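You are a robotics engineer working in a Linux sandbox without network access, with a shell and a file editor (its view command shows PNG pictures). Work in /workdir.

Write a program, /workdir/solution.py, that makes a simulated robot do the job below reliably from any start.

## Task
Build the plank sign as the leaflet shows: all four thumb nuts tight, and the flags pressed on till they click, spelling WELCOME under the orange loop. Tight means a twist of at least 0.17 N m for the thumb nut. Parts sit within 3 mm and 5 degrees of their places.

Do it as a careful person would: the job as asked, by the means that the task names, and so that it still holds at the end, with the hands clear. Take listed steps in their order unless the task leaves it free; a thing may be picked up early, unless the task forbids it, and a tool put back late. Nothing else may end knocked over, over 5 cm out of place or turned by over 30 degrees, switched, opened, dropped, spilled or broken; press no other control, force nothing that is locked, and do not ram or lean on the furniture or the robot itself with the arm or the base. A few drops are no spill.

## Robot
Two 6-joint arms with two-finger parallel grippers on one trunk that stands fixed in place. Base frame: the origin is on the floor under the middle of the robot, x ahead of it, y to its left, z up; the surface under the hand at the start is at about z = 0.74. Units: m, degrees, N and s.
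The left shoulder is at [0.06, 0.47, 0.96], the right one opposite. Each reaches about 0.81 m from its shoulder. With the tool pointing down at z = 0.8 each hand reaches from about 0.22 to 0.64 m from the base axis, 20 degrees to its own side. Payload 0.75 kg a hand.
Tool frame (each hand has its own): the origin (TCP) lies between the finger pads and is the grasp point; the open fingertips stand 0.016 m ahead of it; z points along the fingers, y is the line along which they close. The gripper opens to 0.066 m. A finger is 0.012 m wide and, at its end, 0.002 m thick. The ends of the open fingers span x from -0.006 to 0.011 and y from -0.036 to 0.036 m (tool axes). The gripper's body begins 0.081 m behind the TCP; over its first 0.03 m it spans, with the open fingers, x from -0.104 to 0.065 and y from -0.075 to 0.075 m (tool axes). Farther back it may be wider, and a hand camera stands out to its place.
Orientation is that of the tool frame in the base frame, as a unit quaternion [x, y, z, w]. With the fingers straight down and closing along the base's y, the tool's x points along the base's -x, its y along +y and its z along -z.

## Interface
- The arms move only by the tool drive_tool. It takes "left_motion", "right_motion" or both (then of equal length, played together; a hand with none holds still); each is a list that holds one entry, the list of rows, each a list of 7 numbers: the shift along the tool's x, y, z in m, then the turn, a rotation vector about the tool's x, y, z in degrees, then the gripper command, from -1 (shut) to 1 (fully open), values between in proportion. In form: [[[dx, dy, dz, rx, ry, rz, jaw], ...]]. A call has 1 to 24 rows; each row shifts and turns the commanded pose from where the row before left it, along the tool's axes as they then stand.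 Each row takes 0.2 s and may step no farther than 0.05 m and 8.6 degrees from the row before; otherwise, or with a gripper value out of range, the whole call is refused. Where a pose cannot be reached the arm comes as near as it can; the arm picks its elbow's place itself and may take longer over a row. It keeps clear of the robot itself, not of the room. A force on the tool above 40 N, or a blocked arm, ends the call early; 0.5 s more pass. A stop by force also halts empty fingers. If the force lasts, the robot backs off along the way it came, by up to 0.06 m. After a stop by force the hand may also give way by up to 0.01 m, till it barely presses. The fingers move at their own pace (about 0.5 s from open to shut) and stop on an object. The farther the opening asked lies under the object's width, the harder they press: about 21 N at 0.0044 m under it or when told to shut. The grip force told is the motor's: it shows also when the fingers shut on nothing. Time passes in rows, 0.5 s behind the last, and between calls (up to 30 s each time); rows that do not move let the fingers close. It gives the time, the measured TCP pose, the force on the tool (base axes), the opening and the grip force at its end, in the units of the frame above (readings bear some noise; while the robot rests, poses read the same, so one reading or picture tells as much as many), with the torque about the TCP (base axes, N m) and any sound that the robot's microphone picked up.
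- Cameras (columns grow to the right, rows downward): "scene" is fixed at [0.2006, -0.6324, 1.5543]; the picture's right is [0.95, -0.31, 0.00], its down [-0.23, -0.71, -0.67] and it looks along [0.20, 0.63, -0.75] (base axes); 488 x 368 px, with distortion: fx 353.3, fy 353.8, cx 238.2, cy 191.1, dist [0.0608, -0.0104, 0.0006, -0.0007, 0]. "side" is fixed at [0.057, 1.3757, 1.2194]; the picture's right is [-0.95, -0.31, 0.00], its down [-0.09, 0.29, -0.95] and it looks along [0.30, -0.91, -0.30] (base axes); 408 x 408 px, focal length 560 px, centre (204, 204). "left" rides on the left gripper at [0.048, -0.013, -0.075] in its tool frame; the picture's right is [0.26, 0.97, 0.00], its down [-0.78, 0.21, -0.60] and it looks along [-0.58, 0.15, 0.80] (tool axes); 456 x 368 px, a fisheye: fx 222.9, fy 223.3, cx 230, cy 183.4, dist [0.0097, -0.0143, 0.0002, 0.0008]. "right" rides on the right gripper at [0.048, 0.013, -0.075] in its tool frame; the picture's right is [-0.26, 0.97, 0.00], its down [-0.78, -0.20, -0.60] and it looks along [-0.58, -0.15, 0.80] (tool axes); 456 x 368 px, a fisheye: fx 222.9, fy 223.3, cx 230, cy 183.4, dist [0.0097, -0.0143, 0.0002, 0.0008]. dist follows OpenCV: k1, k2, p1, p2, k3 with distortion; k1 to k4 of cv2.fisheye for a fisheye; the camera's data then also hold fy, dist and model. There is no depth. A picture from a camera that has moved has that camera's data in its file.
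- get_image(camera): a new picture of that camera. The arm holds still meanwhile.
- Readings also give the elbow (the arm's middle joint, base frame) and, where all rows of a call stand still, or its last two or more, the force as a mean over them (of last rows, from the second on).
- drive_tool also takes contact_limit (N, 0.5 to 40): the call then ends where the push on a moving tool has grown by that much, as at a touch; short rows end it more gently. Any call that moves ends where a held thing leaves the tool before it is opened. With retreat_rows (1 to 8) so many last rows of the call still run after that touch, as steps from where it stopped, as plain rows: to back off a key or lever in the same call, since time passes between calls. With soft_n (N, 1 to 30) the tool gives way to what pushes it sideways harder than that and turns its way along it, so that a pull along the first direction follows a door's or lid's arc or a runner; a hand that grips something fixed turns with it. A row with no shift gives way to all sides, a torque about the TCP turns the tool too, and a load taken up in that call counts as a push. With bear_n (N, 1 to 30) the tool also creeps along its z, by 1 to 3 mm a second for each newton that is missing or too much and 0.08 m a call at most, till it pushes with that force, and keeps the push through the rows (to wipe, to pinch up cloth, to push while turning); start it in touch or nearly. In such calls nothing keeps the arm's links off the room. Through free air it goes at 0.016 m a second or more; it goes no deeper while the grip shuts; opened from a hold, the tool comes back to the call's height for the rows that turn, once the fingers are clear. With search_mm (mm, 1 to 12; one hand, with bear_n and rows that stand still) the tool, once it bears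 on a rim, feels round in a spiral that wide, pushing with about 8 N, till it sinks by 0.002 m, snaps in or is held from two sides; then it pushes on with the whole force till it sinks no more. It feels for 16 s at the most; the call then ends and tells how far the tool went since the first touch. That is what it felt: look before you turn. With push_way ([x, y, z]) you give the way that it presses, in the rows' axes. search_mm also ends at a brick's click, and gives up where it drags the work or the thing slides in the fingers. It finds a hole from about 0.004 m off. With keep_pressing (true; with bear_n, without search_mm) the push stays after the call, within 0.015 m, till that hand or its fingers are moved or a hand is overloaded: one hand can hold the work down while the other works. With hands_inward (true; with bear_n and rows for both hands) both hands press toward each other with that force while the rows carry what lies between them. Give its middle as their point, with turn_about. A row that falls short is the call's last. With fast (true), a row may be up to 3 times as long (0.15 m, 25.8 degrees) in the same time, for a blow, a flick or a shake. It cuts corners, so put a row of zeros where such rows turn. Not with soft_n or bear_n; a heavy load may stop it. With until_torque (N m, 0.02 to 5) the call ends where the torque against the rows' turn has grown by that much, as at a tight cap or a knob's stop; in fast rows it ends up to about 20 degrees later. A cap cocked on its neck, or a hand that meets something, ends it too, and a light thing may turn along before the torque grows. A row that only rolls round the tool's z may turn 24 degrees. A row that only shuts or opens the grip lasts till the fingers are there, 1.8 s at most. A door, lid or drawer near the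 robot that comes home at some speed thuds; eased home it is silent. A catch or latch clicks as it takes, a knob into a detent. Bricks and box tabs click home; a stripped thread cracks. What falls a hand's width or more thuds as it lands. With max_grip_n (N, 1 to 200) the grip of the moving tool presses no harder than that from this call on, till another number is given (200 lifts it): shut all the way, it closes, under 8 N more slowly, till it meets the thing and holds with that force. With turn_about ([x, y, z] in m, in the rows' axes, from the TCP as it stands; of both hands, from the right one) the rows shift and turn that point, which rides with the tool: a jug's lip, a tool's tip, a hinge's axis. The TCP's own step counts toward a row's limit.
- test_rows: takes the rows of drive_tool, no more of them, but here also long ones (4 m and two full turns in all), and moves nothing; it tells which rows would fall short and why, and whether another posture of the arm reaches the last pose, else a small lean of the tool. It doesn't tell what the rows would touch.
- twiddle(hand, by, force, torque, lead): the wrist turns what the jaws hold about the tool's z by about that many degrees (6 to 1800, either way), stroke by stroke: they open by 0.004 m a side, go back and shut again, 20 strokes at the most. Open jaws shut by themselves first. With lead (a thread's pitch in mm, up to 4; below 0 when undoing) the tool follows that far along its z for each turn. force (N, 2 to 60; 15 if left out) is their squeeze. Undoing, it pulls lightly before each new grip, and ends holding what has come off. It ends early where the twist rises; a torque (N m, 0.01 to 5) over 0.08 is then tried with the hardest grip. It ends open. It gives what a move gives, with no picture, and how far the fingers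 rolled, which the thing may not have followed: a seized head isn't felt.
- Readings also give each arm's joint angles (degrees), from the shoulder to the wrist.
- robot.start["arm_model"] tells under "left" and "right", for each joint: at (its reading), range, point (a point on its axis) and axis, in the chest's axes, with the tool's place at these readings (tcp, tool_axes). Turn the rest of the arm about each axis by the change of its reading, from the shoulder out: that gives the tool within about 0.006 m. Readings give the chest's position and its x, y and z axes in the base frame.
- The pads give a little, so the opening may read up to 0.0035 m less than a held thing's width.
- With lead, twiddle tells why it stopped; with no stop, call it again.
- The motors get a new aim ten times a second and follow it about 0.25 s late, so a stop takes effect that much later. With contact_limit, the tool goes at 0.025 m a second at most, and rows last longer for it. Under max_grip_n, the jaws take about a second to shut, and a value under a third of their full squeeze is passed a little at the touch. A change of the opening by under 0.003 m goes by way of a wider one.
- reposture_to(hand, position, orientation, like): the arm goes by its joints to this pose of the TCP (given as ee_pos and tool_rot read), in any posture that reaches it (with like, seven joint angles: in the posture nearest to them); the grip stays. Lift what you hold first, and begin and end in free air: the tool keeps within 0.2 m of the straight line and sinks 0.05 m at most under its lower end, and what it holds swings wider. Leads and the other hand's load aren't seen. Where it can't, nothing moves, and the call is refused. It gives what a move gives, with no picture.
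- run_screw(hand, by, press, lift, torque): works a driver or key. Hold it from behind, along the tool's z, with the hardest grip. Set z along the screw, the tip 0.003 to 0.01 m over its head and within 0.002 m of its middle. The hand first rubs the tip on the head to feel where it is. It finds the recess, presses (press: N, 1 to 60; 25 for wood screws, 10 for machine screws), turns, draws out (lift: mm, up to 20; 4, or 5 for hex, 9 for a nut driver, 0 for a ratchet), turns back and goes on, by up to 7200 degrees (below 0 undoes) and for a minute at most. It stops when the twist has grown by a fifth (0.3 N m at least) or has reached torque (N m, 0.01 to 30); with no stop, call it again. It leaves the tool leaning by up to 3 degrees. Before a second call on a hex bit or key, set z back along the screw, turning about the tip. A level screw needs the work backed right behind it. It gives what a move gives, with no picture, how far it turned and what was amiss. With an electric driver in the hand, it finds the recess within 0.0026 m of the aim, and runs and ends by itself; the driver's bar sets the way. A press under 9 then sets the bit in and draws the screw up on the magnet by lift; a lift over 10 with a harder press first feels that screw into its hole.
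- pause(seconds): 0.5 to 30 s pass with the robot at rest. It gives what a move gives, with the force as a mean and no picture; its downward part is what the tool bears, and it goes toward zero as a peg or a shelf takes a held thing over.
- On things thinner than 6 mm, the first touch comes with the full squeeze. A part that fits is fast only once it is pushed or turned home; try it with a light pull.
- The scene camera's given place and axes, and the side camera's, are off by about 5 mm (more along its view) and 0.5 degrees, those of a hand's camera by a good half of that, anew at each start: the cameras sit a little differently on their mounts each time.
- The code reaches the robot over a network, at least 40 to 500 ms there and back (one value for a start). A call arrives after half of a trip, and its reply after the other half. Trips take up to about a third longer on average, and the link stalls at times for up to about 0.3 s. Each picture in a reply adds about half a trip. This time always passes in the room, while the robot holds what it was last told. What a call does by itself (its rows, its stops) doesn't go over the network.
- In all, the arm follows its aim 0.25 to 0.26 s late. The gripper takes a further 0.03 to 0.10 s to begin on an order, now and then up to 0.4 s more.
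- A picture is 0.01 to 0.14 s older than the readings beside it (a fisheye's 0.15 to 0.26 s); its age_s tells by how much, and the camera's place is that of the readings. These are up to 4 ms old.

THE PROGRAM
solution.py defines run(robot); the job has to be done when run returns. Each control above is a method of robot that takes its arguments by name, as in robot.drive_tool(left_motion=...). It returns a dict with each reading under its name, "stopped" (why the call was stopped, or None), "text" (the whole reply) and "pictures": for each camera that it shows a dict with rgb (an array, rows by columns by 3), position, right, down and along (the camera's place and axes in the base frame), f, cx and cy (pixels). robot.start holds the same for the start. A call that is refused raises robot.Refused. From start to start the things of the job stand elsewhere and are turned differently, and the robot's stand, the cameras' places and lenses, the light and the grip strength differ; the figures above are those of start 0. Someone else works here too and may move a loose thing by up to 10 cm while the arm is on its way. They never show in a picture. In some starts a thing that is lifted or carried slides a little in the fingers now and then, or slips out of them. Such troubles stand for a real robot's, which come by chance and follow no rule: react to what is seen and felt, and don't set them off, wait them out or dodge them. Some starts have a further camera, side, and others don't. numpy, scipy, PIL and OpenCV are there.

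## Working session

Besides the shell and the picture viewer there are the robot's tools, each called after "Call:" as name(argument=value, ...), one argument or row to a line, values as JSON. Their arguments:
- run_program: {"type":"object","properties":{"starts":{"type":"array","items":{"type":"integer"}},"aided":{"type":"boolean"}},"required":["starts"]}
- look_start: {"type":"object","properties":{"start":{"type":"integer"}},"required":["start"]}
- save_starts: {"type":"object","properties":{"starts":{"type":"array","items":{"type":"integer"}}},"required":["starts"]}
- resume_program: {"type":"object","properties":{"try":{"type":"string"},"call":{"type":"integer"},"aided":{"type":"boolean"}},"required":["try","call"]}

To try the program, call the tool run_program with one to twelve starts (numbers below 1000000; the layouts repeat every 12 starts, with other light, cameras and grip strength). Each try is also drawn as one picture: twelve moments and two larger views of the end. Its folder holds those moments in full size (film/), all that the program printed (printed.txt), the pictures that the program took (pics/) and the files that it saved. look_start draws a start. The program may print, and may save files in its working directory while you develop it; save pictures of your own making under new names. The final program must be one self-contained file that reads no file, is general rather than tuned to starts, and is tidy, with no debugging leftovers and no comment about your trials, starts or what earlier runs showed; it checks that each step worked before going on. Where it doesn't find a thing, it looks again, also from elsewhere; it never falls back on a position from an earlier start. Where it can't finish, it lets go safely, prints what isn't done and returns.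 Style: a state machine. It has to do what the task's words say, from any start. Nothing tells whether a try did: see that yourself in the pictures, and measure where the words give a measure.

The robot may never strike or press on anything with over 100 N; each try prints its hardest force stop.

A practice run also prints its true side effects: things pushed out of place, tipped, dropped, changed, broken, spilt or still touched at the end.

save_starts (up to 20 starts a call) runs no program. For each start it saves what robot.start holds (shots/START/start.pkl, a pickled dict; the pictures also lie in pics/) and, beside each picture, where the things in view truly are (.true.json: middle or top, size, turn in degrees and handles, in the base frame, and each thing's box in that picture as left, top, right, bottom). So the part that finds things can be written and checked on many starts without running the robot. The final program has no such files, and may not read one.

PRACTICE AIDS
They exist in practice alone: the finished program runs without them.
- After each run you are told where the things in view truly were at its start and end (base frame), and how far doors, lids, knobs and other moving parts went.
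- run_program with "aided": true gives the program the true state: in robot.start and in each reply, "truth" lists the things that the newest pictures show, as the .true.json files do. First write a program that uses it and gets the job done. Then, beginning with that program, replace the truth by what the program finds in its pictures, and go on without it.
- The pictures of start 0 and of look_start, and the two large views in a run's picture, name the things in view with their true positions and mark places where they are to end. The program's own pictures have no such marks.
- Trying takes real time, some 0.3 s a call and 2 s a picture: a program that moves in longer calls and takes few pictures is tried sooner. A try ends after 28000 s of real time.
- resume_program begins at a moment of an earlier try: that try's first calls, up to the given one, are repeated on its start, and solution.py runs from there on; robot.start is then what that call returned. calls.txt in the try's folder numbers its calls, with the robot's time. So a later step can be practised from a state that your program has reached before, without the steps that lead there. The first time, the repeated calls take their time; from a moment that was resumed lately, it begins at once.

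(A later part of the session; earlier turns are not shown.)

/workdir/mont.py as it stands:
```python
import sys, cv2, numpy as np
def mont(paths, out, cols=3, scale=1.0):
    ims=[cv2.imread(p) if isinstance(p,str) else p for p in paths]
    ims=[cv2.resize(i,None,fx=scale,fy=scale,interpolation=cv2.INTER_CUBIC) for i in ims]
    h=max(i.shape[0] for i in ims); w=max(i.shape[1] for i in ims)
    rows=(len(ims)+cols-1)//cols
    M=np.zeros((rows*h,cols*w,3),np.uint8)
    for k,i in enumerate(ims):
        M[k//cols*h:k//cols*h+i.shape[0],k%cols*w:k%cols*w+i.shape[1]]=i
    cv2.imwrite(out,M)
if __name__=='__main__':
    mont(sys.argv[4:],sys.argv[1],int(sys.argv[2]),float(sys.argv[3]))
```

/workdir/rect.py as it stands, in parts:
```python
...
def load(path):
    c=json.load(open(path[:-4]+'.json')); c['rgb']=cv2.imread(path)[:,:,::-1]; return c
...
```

View /workdir/v/a.png

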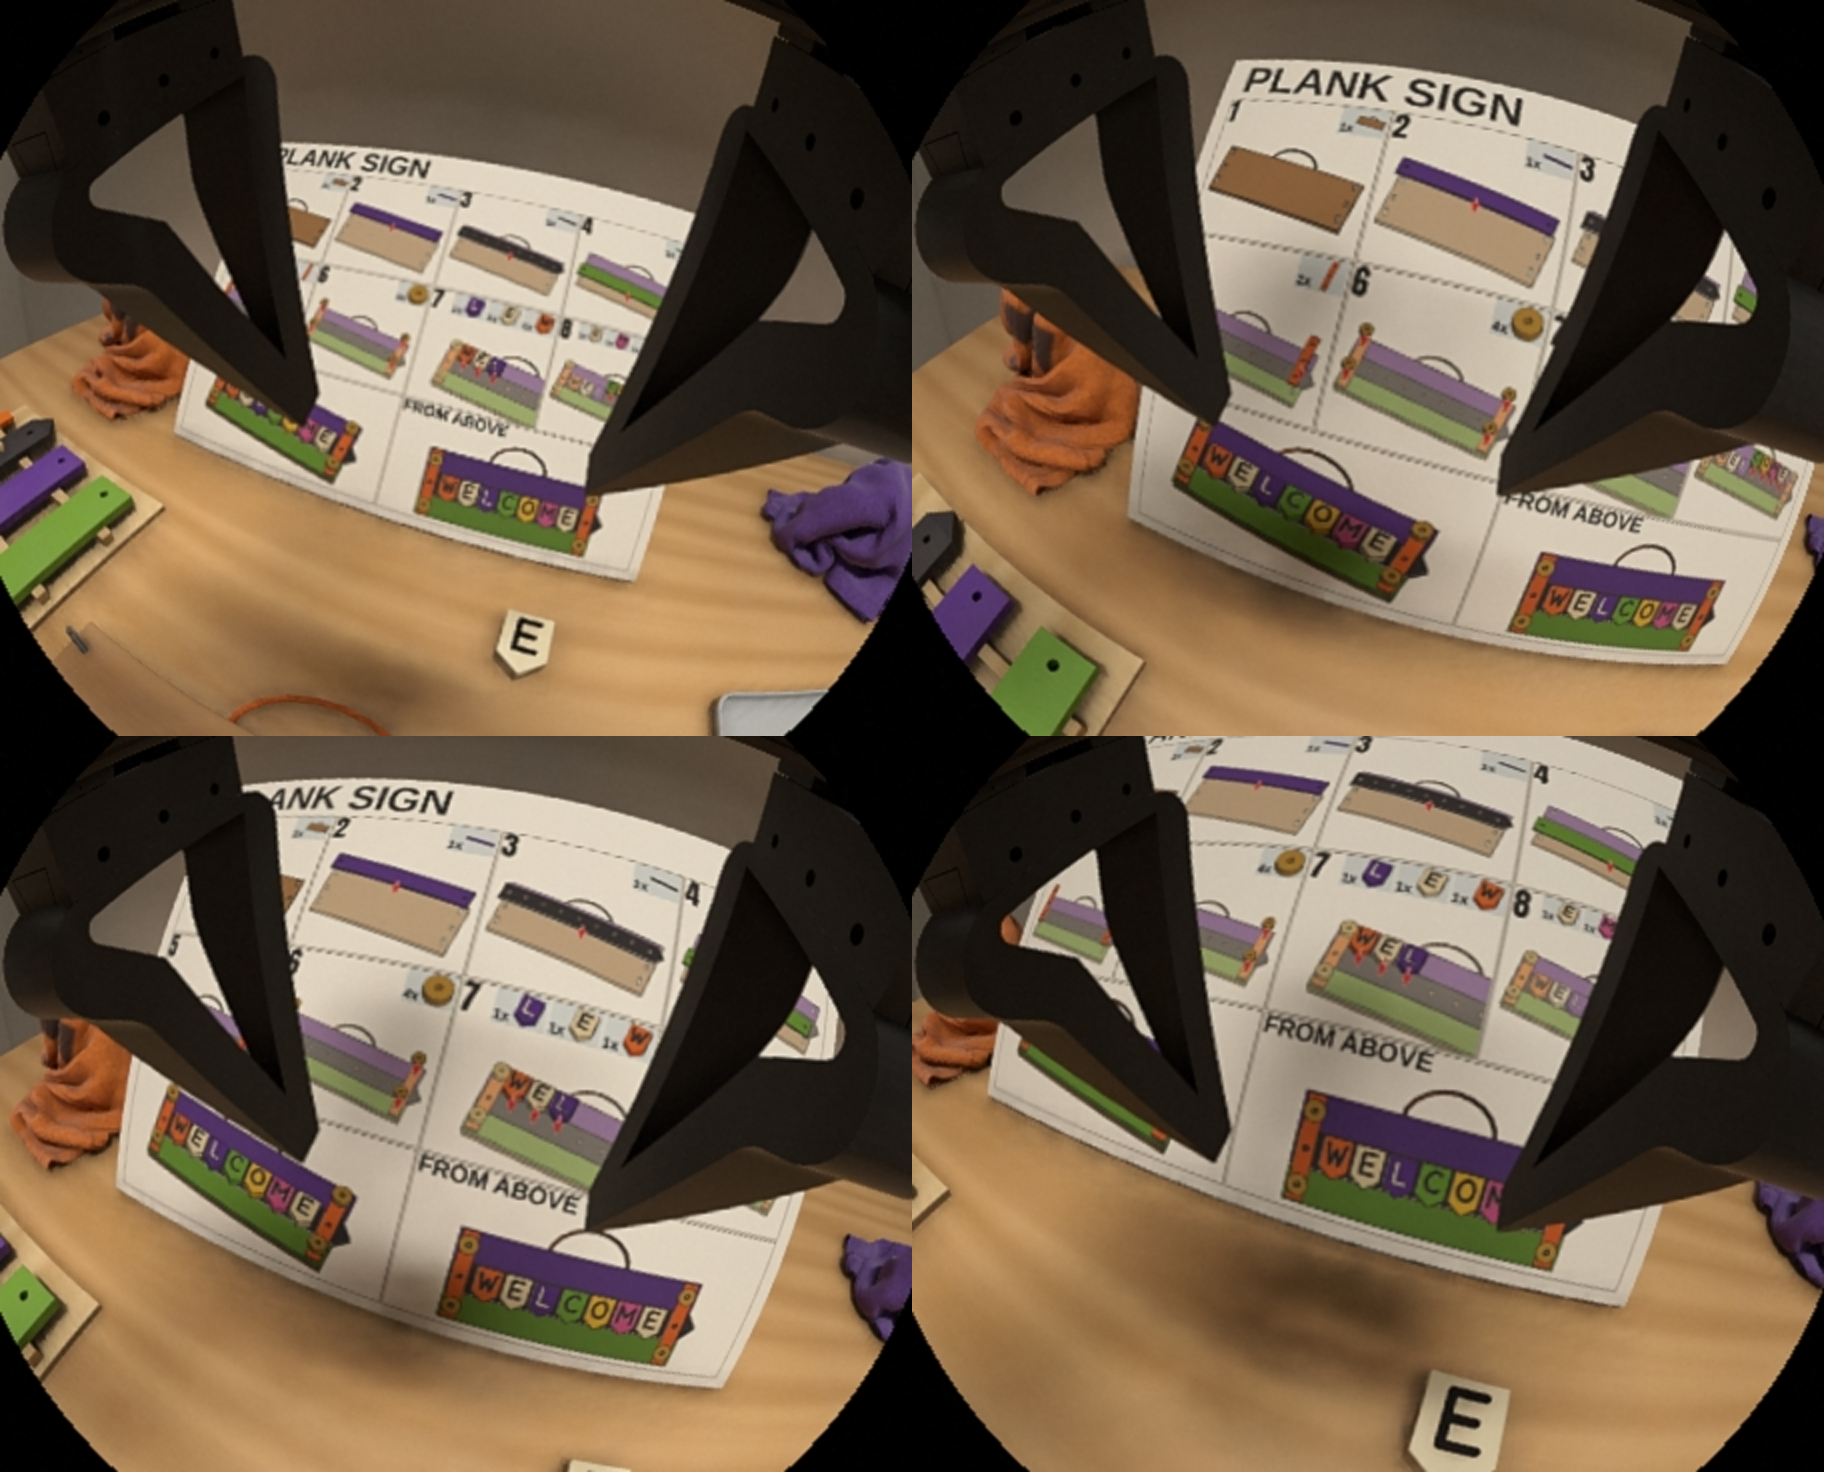

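```bash
cd /workdir; mkdir -p src; cat > src/kin.py <<'E'
import numpy as np
from scipy.spatial.transform import Rotation as Rot

UP = np.array([0.0, 0.0, 1.0])


def unit(v):
    return np.asarray(v, float) / (np.linalg.norm(v) + 1e-12)


def rotation(vector):
    return Rot.from_rotvec(vector).as_matrix()


def rotvec(matrix):
    return Rot.from_matrix(matrix).as_rotvec()


def pose(R=None, p=(0, 0, 0)):
    T = np.eye(4)
    T[:3, 3] = p
    if R is not None:
        T[:3, :3] = R
    return T


def inv(T):
    return pose(T[:3, :3].T, -T[:3, :3].T @ T[:3, 3])


def apply(T, points):
    return np.asarray(points, float) @ T[:3, :3].T + T[:3, 3]


def flat(x, y, z, yaw=0.0):
    return pose(rotation(UP * np.radians(yaw)), (x, y, z))


def down(p, yaw=0.0, pitch=0.0, roll=0.0):
    R = Rot.from_euler('ZYX', [yaw, -pitch, roll], degrees=True).as_matrix()
    return pose(R @ np.diag([-1.0, 1.0, -1.0]), p)


class Chain:
    """Forward and inverse kinematics of one arm, from the robot's own model."""

    def __init__(self, model, chest):
        used = [i for i, (low, high) in enumerate(model['range']) if high > low]
        self.used = used
        self.at = np.radians(np.array(model['at'])[used])
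        self.range = np.radians(np.array(model['range'])[used])
        self.point = np.array(model['point'])[used] + chest
        self.axis = np.array([unit(model['axis'][i]) for i in used])
        self.home = pose(Rot.from_matrix(np.array(model['tool_axes']).T).as_matrix(), np.array(model['tcp']) + chest)

    def forward(self, q):
        T, points, axes = np.eye(4), [], []
        for R, point, axis in zip(rotation(self.axis * (q - self.at)[:, None]), self.point, self.axis):
            points.append(apply(T, point))
            axes.append(T[:3, :3] @ axis)
            T = T @ pose(R, point - R @ point)
        T = T @ self.home
        axes = np.array(axes)
        return T, np.vstack([np.cross(axes, T[:3, 3] - np.array(points)).T, axes.T])

    def inverse(self, T, q):
        q = q.copy()
        for _ in range(40):
            now, J = self.forward(q)
            e = np.r_[T[:3, 3] - now[:3, 3], rotvec(T[:3, :3] @ now[:3, :3].T)]
            if np.abs(e).max() < 1e-6:
                return q
            step = np.linalg.solve(J.T @ J + 1e-6 * np.eye(6), J.T @ e)
            q += step * min(1.0, 0.4 / np.abs(step).max())
        return None
E
cat > src/e_base.py <<'E'
import pickle, time
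class A:
    def __init__(s,robot,h,log):
        s.r=robot; s.h=h; s.log=log; s.ch=Chain(robot.start['arm_model'][h],np.array(robot.start['chest position'])); s.read(robot.start); s.C=s.T.copy(); s.jaw=1
    def read(s,r):
        s.T=pose(Rot.from_quat(r[s.h+'_tool_rot']).as_matrix(),r[s.h+'_ee_pos']); s.last=r
        s.q=np.radians(np.array(r[s.h+'_joint angles'])[s.ch.used])
    def go(s,T,step=0.035,hold=0,say=False,**kw):
        q=s.ch.inverse(T,s.q)
        if q is None or (q<s.ch.range[:,0]+.02).any() or (q>s.ch.range[:,1]-.02).any():
            print('unreachable',T[:3,3],q); return None
        d=T[:3,3]-s.C[:3,3]; rv=rotvec(s.C[:3,:3].T@T[:3,:3])
        n=int(max(1,np.ceil(np.linalg.norm(d)/step),np.ceil(np.degrees(np.linalg.norm(rv))/8)))
        rows=[];Rc=s.C[:3,:3]
        for i in range(n):
            rows.append([*map(float,Rc.T@d/n),*map(float,np.degrees(rv)/n),s.jaw]); Rc=Rc@rotation(rv/n)
        rows+=[[0]*6+[s.jaw]]*hold
        for i in range(0,len(rows),24):
            r=s.r.drive_tool(**{s.h+'_motion':[rows[i:i+24]]},**kw)
        s.C=T.copy(); s.read(r)
        if r['stopped'] or say or not r['text'].startswith('clock'): print(r['text'][:r['text'].find('clock')],r['stopped'])
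        if r['stopped']: s.C=s.T.copy()
        s.log.append(dict(kind='move',h=s.h,C=T,T=s.T,q=s.q,qc=q,F=r[s.h+'_contact_force'],M=r[s.h+'_wrist_torque'],w=r[s.h+'_width'],text=r['text']))
        return r
    def pic(s,tag=''):
        r=s.r.get_image(camera=s.h); s.log.append(dict(kind='pic',h=s.h,tag=tag,T=s.T,q=s.q,pic=r['pictures'][s.h],truth=r.get('truth'),w=s.last[s.h+'_width'])); return r
E
cat > src/e1.py <<'E'
def run(robot):
    log=[]; L=A(robot,'left',log); R=A(robot,'right',log)
    def v(a,p,yaw=0,pitch=0,tag=''):
        if a.go(down(p,yaw,pitch)): a.pic(tag)
    v(R,[0.3,-0.3,1.0])
    v(L,[0.40,0.17,0.92],0,-15,'board')
    v(L,[0.45,0.24,0.88],0,-15,'board')
    v(L,[0.45,0.30,0.82],0,0,'stud')
    v(L,[0.45,0.29,0.82],90,0,'stud')
    v(L,[0.46,0.24,0.81],90,20,'stud')
    v(L,[0.46,0.20,0.83],-90,0,'stud')
    v(L,[0.42,0.47,0.92],0,-15,'rack')
    v(L,[0.33,0.44,0.82],0,0,'rack')
    v(L,[0.33,0.535,0.80],0,0,'rack')
    v(L,[0.45,0.535,0.80],0,0,'rack')
    v(L,[0.57,0.535,0.82],0,0,'rack')
    v(L,[0.42,0.48,0.80],90,25,'rack')
    v(L,[0.37,0.597,0.80],0,0,'strap')
    v(L,[0.40,0.597,0.84],0,-20,'strap')
    v(L,[0.40,0.42,0.83],0,0,'hyst')
    for ax in range(4):
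        x=np.array([0.40,0.42,0.83,0])
        for k,sg in enumerate([1]*8+[-1]*16+[1]*8):
            x[ax]+=sg*(0.0012 if ax<3 else 0.4)
            L.go(down(x[:3],x[3])); log[-1]['ax']=ax
            if k%4==3: L.pic('hyst')
    for j in (0.5,0,-0.5,-1):
        L.jaw=j; L.go(L.C,hold=3); L.pic('jaw')
    v(R,[0.423,-0.368,0.80],0,0,'flag')
    v(R,[0.423,-0.368,0.78],0,0,'flag')
    v(R,[0.402,-0.219,0.79],0,0,'nut')
    v(R,[0.38,-0.219,0.79],0,30,'nut')
    for j in (0.5,0,-0.5,-1):
        R.jaw=j; R.go(R.C,hold=3); R.pic('jaw')
    pickle.dump(log,open('log.pkl','wb'))
E
cat src/kin.py src/e_base.py src/e1.py > solution.py
python3 - <<'E'
import sys,pickle; sys.path.insert(0,'src')
from kin import *
s=pickle.load(open('shots/0/start.pkl','rb'))
np.set_printoptions(precision=4,suppress=True)
for h in('left','right'):
    c=Chain(s['arm_model'][h],np.array(s['chest position']))
    print(c.forward(c.at)[0]); print(np.linalg.norm(np.diff(np.vstack([c.point,c.home[:3,3]]),axis=0),axis=1))
    for r in (0.3,0.4,0.5,0.55,0.58,0.59,0.6,0.605):
        q=c.inverse(down([0.06+r,0.47*(1 if h=='left' else -1),0.76]),c.at)
        print(r,None if q is None else np.degrees(q))
E
```

```text
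[[-1.      0.002  -0.0097  0.3215]
 [ 0.0019  0.9999  0.0116  0.1461]
 [ 0.0097  0.0116 -0.9999  1.0126]
 [ 0.      0.      0.      1.    ]]
[0.048  0.3059 0.1999 0.1001 0.1047 0.095 ]
0.3 [  0.0126  19.4673 131.8269   0.0025  28.7472  -0.039 ]
0.4 [  0.0099  30.7584 108.5456   0.0021  40.7373  -0.0422]
0.5 [ 0.0083 44.8113 79.9283  0.0016 55.3018 -0.0444]
0.55 [ 0.0077 54.2852 60.7308  0.0012 65.0254 -0.0454]
0.58 [ 0.0074 62.2123 44.6972  0.0008 73.1319 -0.0461]
0.59 [ 0.0073 65.8535 37.3382  0.0006 76.8498 -0.0464]
0.6 [ 0.0072 71.0181 26.9041  0.0004 82.1192 -0.0468]
0.605 [ 0.0072 76.1279 16.5837  0.     87.3299 -0.0471]
[[-0.9999 -0.0044 -0.0113  0.3812]
 [-0.0042  0.9999 -0.0109 -0.1669]
 [ 0.0113 -0.0109 -0.9999  0.9815]
 [ 0.      0.      0.      1.    ]]
[0.0481 0.3059 0.2    0.1    0.1047 0.095 ]
0.3 [ -0.0094  19.4692 131.8262  -0.007   28.7488  -0.0433]
0.4 [ -0.0077  30.7629 108.544   -0.0039  40.7374  -0.0448]
0.5 [-0.0066 44.8188 79.9232 -0.0019 55.3023 -0.0457]
0.55 [-0.0062 54.2956 60.7211 -0.001  65.0276 -0.0461]
0.58 [-0.006  62.2275 44.6788 -0.0004 73.138  -0.0465]
0.59 [-0.006  65.8726 37.3121 -0.0002 76.8595 -0.0467]
0.6 [-0.0059 71.0488 26.8553  0.0001 82.1402 -0.0469]
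0.605 [-0.0059 76.2161 16.4192  0.0004 87.409  -0.0471]
```

Call:
run_program(
  starts=[0],
  aided=true,
)

```text
start 0: the program ran to its end; ended at 197 s after 216 calls; force stops 0; side effects: none; picture: runs/004_start0/film.png
truly, at the start (base frame, m): sign backing board middle [0.471, 0.174, 0.758], turned -89.0 degrees; purple plank middle [0.447, 0.467, 0.76], turned 0.0 degrees; black plank middle [0.455, 0.535, 0.764], turned 0.0 degrees; green plank middle [0.447, 0.399, 0.76], turned 0.0 degrees; end strap middle [0.372, 0.597, 0.758], turned -90.0 degrees; end strap middle [0.532, 0.597, 0.758], turned -90.0 degrees; thumb nut middle [0.384, -0.134, 0.75], turned -50.0 degrees; thumb nut middle [0.418, -0.025, 0.746], turned -91.0 degrees; thumb nut middle [0.402, -0.219, 0.75], turned -142.0 degrees; thumb nut middle [0.318, -0.167, 0.75], turned -176.0 degrees; orange letter flag middle [0.339, 0.089, 0.746], turned 107.0 degrees; cream letter flag middle [0.626, 0.09, 0.746], turned -93.0 degrees; purple letter flag middle [0.423, -0.368, 0.746], turned -102.0 degrees; green letter flag middle [0.537, -0.315, 0.746], turned 79.0 degrees; yellow letter flag middle [0.288, -0.353, 0.746], turned -90.0 degrees; pink letter flag middle [0.487, -0.101, 0.75], turned 134.0 degrees
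truly, at the end (base frame, m): sign backing board middle [0.471, 0.174, 0.758], turned -89.0 degrees; purple plank middle [0.447, 0.467, 0.76], turned 0.0 degrees; black plank middle [0.455, 0.535, 0.764], turned 0.0 degrees; green plank middle [0.447, 0.399, 0.76], turned 0.0 degrees; end strap middle [0.372, 0.597, 0.758], turned -90.0 degrees; end strap middle [0.532, 0.597, 0.758], turned -90.0 degrees; thumb nut middle [0.384, -0.134, 0.75], turned -50.0 degrees; thumb nut middle [0.418, -0.025, 0.746], turned -91.0 degrees; thumb nut middle [0.402, -0.219, 0.75], turned -142.0 degrees; thumb nut middle [0.318, -0.167, 0.75], turned -176.0 degrees; orange letter flag middle [0.339, 0.089, 0.746], turned 107.0 degrees; cream letter flag middle [0.626, 0.09, 0.746], turned -93.0 degrees; purple letter flag middle [0.423, -0.368, 0.746], turned -102.0 degrees; green letter flag middle [0.537, -0.315, 0.746], turned 79.0 degrees; yellow letter flag middle [0.288, -0.353, 0.746], turned -90.0 degrees; pink letter flag middle [0.487, -0.101, 0.75], turned 134.0 degrees
```

```bash
cd /workdir; cat runs/004_start0/printed.txt | cut -c1-300 | head; python3 - <<'E'
import pickle,sys; sys.path.insert(0,'src')
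from kin import *
from mont import mont
np.set_printoptions(precision=2,suppress=True,linewidth=200)
log=pickle.load(open('runs/004_start0/log.pkl','rb'))
P=[l for l in log if l['kind']=='pic']
print([(i,p['tag']) for i,p in enumerate(P) if p['tag']!='hyst'])
mont([p['pic']['rgb'][:,:,::-1] for p in P if p['tag'] in('stud','flag','nut')][:8]+[P[2]['pic']['rgb'][:,:,::-1]],'v/a.png',3,1.45)
mont([p['pic']['rgb'][:,:,::-1] for p in P if p['tag'] in('rack','strap')][:9]+[P[-1]['pic']['rgb'][:,:,::-1]],'v/b.png',3,1.45)
for l in log:
    if l['kind']=='move' and l.get('ax',0) in (0,2) and 'ax' in l:
        print(l['ax'],(l['C'][:3,3]-[.4,.42,.83])*1000,(l['T'][:3,3]-[.4,.42,.83])*1000,np.degrees(l['q']-l['qc']),l['F'])
E
```

```text
[(0, ''), (1, 'board'), (2, 'board'), (3, 'stud'), (4, 'stud'), (5, 'stud'), (6, 'stud'), (7, 'rack'), (8, 'rack'), (9, 'rack'), (10, 'rack'), (11, 'rack'), (12, 'rack'), (13, 'strap'), (14, 'strap'), (48, 'jaw'), (49, 'jaw'), (50, 'jaw'), (51, 'jaw'), (52, 'flag'), (53, 'flag'), (54, 'nut'), (55, 'nut'), (56, 'jaw'), (57, 'jaw'), (58, 'jaw'), (59, 'jaw')]
0 [1.2 0.  0. ] [-0.1 -2.9 -4.2] [-0.04  0.98 -0.38  1.29  0.46 -1.29] [6.2, -0.4, -3.5]
0 [2.4 0.  0. ] [-0.1 -2.9 -4.1] [-0.02  0.81 -0.11  1.29  0.36 -1.26] [2.7, -0.4, -2.7]
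0 [3.6 0.  0. ] [ 0.1 -2.9 -4. ] [ 0.01  0.64  0.16  1.29  0.26 -1.23] [-1.0, 0.6, -4.0]
0 [4.8 0.  0. ] [ 1.4 -3.  -3.3] [ 0.04  0.47  0.23  1.29  0.16 -1.2 ] [-4.2, 0.7, -2.5]
0 [6. 0. 0.] [ 3.5 -3.4 -2.2] [ 0.07  0.3   0.2   1.29  0.06 -1.17] [-6.4, 1.5, -1.2]
0 [7.2 0.  0. ] [ 5.  -3.6 -1.1] [ 0.1   0.13  0.18  1.29  0.05 -1.14] [-7.5, 0.6, -0.7]
0 [8.4 0.  0. ] [ 6.4 -3.8 -0.4] [ 0.13 -0.04  0.25  1.29  0.05 -1.12] [-6.9, 0.5, 0.2]
0 [9.6 0.  0. ] [ 7.8 -3.8 -0.1] [ 0.15 -0.11  0.22  1.29  0.15 -1.09] [-7.6, 1.0, 0.2]
0 [8.4 0.  0. ] [ 8.1 -3.5 -0.1] [ 0.03  0.16 -0.15  1.29  0.25 -1.12] [-4.0, 0.2, 0.0]
0 [7.2 0.  0. ] [ 8.1 -3.5 -0.2] [-0.    0.33 -0.42  1.29  0.35 -1.14] [3.7, -0.6, 0.9]
0 [6. 0. 0.] [ 6.8 -3.5 -0.9] [-0.03  0.5  -0.5   1.29  0.46 -1.17] [5.8, -0.9, -0.3]
0 [4.8 0.  0. ] [ 4.8 -3.2 -1.9] [-0.06  0.67 -0.47  1.29  0.46 -1.2 ] [7.7, -1.7, -1.3]
0 [3.6 0.  0. ] [ 3.4 -2.9 -2.8] [-0.09  0.84 -0.54  1.29  0.46 -1.23] [8.7, -1.3, -1.3]
0 [2.4 0.  0. ] [ 2.3 -2.6 -3.3] [-0.12  0.91 -0.61  1.29  0.56 -1.26] [9.1, 0.2, -2.0]
0 [1.2 0.  0. ] [ 0.4 -2.4 -3.9] [-0.14  0.98 -0.48  1.29  0.56 -1.29] [10.9, -1.4, -3.9]
0 [0. 0. 0.] [-1.  -2.4 -4.3] [-0.17  1.05 -0.45  1.29  0.46 -1.31] [10.0, -0.8, -3.6]
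0 [-1.2  0.   0. ] [-1.2 -2.4 -4.4] [-0.2   1.22 -0.62  1.29  0.46 -1.34] [9.7, -0.4, -3.4]
0 [-2.4  0.   0. ] [-2.5 -2.1 -3.9] [-0.23  1.09 -0.59  1.29  0.46 -1.37] [10.2, -0.7, -4.0]
0 [-3.6  0.   0. ] [-3.6 -2.1 -3.9] [-0.16  1.06 -0.56  1.29  0.46 -1.3 ] [9.4, -0.8, -4.9]
0 [-4.8  0.   0. ] [-5.  -2.2 -3.8] [-0.19  1.03 -0.63  1.29  0.46 -1.23] [10.3, -1.2, -4.0]
0 [-6.  0.  0.] [-6.4 -1.9 -4. ] [-0.22  1.   -0.49  1.29  0.46 -1.26] [9.9, -2.1, -4.1]
0 [-7.2  0.   0. ] [-7.9 -1.9 -4. ] [-0.25  0.97 -0.46  1.29  0.46 -1.29] [11.3, -1.2, -4.4]
0 [-8.4  0.   0. ] [-9.  -1.6 -3.9] [-0.28  1.03 -0.43  1.29  0.45 -1.32] [10.2, -1.2, -3.3]
0 [-9.6  0.   0. ] [-10.   -1.8  -3.8] [-0.21  1.   -0.5   1.29  0.45 -1.35] [10.0, -0.9, -4.9]
0 [-8.4  0.   0. ] [-10.1  -1.9  -3.8] [-0.18  0.83 -0.23  1.29  0.35 -1.32] [5.1, -0.7, -4.1]
0 [-7.2  0.   0. ] [-10.   -1.9  -3.7] [-0.15  0.67  0.04  1.29  0.26 -1.29] [2.5, 0.4, -3.1]
0 [-6.  0.  0.] [-9.8 -1.9 -3.5] [-0.12  0.5   0.31  1.29  0.16 -1.16] [-3.0, 0.7, -4.1]
0 [-4.8  0.   0. ] [-8.  -2.1 -2.8] [-0.09  0.23  0.27  1.09  0.06 -0.83] [-5.2, 1.2, -0.1]
0 [-3.6  0.   0. ] [-7.3 -2.1 -2.3] [ 0.04  0.06  0.44  1.09 -0.04 -0.8 ] [-5.9, 0.2, -0.6]
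0 [-2.4  0.   0. ] [-4.2 -2.7 -0.6] [ 0.07 -0.01  0.31  1.09 -0.04 -0.77] [-6.8, 1.6, -0.8]
0 [-1.2  0.   0. ] [-3.6 -2.8 -0.4] [ 0.1  -0.08  0.38  1.09 -0.14 -0.74] [-8.5, 1.5, 1.0]
0 [0. 0. 0.] [-2.  -2.9 -0.1] [ 0.13 -0.25  0.35  1.09 -0.04 -0.71] [-8.8, 1.2, 0.8]
2 [0.  0.  1.2] [-0.2 -5.   0.1] [ 0.43  0.21 -0.2   0.99  0.04 -0.41] [-1.3, -0.3, -1.8]
2 [0.  0.  2.4] [-0.4 -4.1  0.5] [ 0.33  0.38 -0.14  0.99 -0.08 -0.51] [-1.1, -0.6, -2.9]
2 [0.  0.  3.6] [-1.2 -4.1  0.5] [ 0.23  0.54 -0.08  0.99  0.   -0.61] [-0.9, 0.3, -2.7]
2 [0.  0.  4.8] [-1.6 -3.9  0.6] [ 0.23  0.7  -0.02  0.99 -0.12 -0.61] [1.8, -0.1, -4.9]
2 [0. 0. 6.] [-2.4 -3.7  1. ] [ 0.23  0.86  0.04  0.99 -0.04 -0.61] [0.9, -1.0, -5.0]
2 [0.  0.  7.2] [-2.7 -3.7  1.1] [ 0.23  1.02  0.1   0.99 -0.16 -0.61] [4.2, -2.0, -7.8]
2 [0.  0.  8.4] [-3.2 -3.5  1.7] [ 0.23  1.09  0.16  0.99 -0.19 -0.61] [2.4, -0.5, -7.0]
2 [0.  0.  9.6] [-3.7 -3.4  3.1] [ 0.23  0.94  0.12  0.99 -0.01 -0.61] [2.1, -0.2, -6.0]
2 [0.  0.  8.4] [-3.4 -3.4  3.4] [ 0.23  0.79  0.06  0.99  0.21 -0.61] [0.4, -1.1, -3.6]
2 [0.  0.  7.2] [-2.9 -3.2  3.5] [ 0.23  0.62 -0.    0.99  0.34 -0.61] [3.5, -0.7, -3.9]
2 [0. 0. 6.] [-2.4 -3.3  3.6] [ 0.23  0.46 -0.06  0.99  0.46 -0.61] [1.4, -1.1, -0.9]
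2 [0.  0.  4.8] [-1.5 -3.7  3.9] [ 0.23  0.3  -0.12  0.99  0.38 -0.61] [-1.9, 0.4, 1.1]
2 [0.  0.  3.6] [-0.5 -3.7  3.8] [ 0.23  0.14 -0.18  0.99  0.4  -0.61] [-1.5, -0.6, 2.4]
2 [0.  0.  2.4] [ 0.  -3.8  3.8] [ 0.13 -0.02 -0.24  0.99  0.42 -0.71] [-0.7, 0.3, 3.3]
2 [0.  0.  1.2] [ 0.8 -3.7  3.8] [ 0.13 -0.19 -0.3   0.99  0.44 -0.71] [0.4, 0.8, 3.3]
2 [0. 0. 0.] [ 1.5 -3.8  2.4] [ 0.13 -0.15 -0.35  0.99  0.26 -0.71] [1.2, -0.4, 3.7]
2 [ 0.   0.  -1.2] [ 1.2 -3.7  1.7] [ 0.13 -0.22 -0.41  0.99  0.48 -0.71] [-0.2, 0.2, 4.1]
2 [ 0.   0.  -2.4] [ 1.6 -3.8  1.2] [ 0.13 -0.28 -0.46  0.99  0.5  -0.71] [0.0, -0.4, 4.3]
2 [ 0.   0.  -3.6] [ 1.8 -3.6 -0.7] [ 0.13 -0.15 -0.41  0.99  0.42 -0.71] [-0.1, 0.2, 4.3]
2 [ 0.   0.  -4.8] [ 1.8 -3.6 -1.8] [ 0.13 -0.22 -0.37  0.99  0.34 -0.71] [1.8, -0.2, 4.8]
2 [ 0.  0. -6.] [ 1.9 -3.6 -2.7] [ 0.13 -0.29 -0.42  0.99  0.36 -0.71] [1.1, 0.0, 4.5]
2 [ 0.   0.  -7.2] [ 1.4 -3.5 -4.4] [ 0.13 -0.16 -0.47  0.99  0.38 -0.71] [0.2, 0.1, 3.5]
2 [ 0.   0.  -8.4] [ 1.8 -3.5 -6.1] [ 0.13 -0.03 -0.52  0.99  0.4  -0.71] [0.3, -0.4, 3.3]
2 [ 0.   0.  -9.6] [ 1.9 -3.6 -6.8] [ 0.13 -0.2  -0.46  0.99  0.52 -0.71] [0.2, -0.2, 4.7]
2 [ 0.   0.  -8.4] [ 1.8 -3.6 -6.9] [ 0.13  0.07 -0.42  0.99  0.2  -0.71] [-1.0, -0.7, 3.2]
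2 [ 0.   0.  -7.2] [ 1.7 -3.5 -7. ] [ 0.13  0.24 -0.37  0.99 -0.02 -0.71] [0.0, -0.5, 2.0]
2 [ 0.  0. -6.] [ 0.8 -3.4 -7. ] [ 0.13  0.41 -0.32  0.99 -0.04 -0.71] [0.9, 0.3, -1.8]
2 [ 0.   0.  -4.8] [ 0.4 -3.3 -7. ] [ 0.13  0.58 -0.27  0.99 -0.06 -0.71] [2.6, -0.4, -3.5]
2 [ 0.   0.  -3.6] [-0.3 -3.2 -7. ] [ 0.13  0.75 -0.21  0.99 -0.08 -0.71] [2.4, -1.0, -3.4]
2 [ 0.   0.  -2.4] [-1.1 -3.1 -7. ] [ 0.13  0.82 -0.16  0.99 -0.1  -0.71] [3.9, -0.7, -3.8]
2 [ 0.   0.  -1.2] [-2.1 -2.9 -6.9] [ 0.13  0.98 -0.11  0.99 -0.02 -0.71] [3.4, -0.5, -6.6]
2 [0. 0. 0.] [-1.8 -2.9 -5.3] [ 0.13  0.95 -0.05  0.99 -0.14 -0.71] [5.5, -0.7, -6.6]
```

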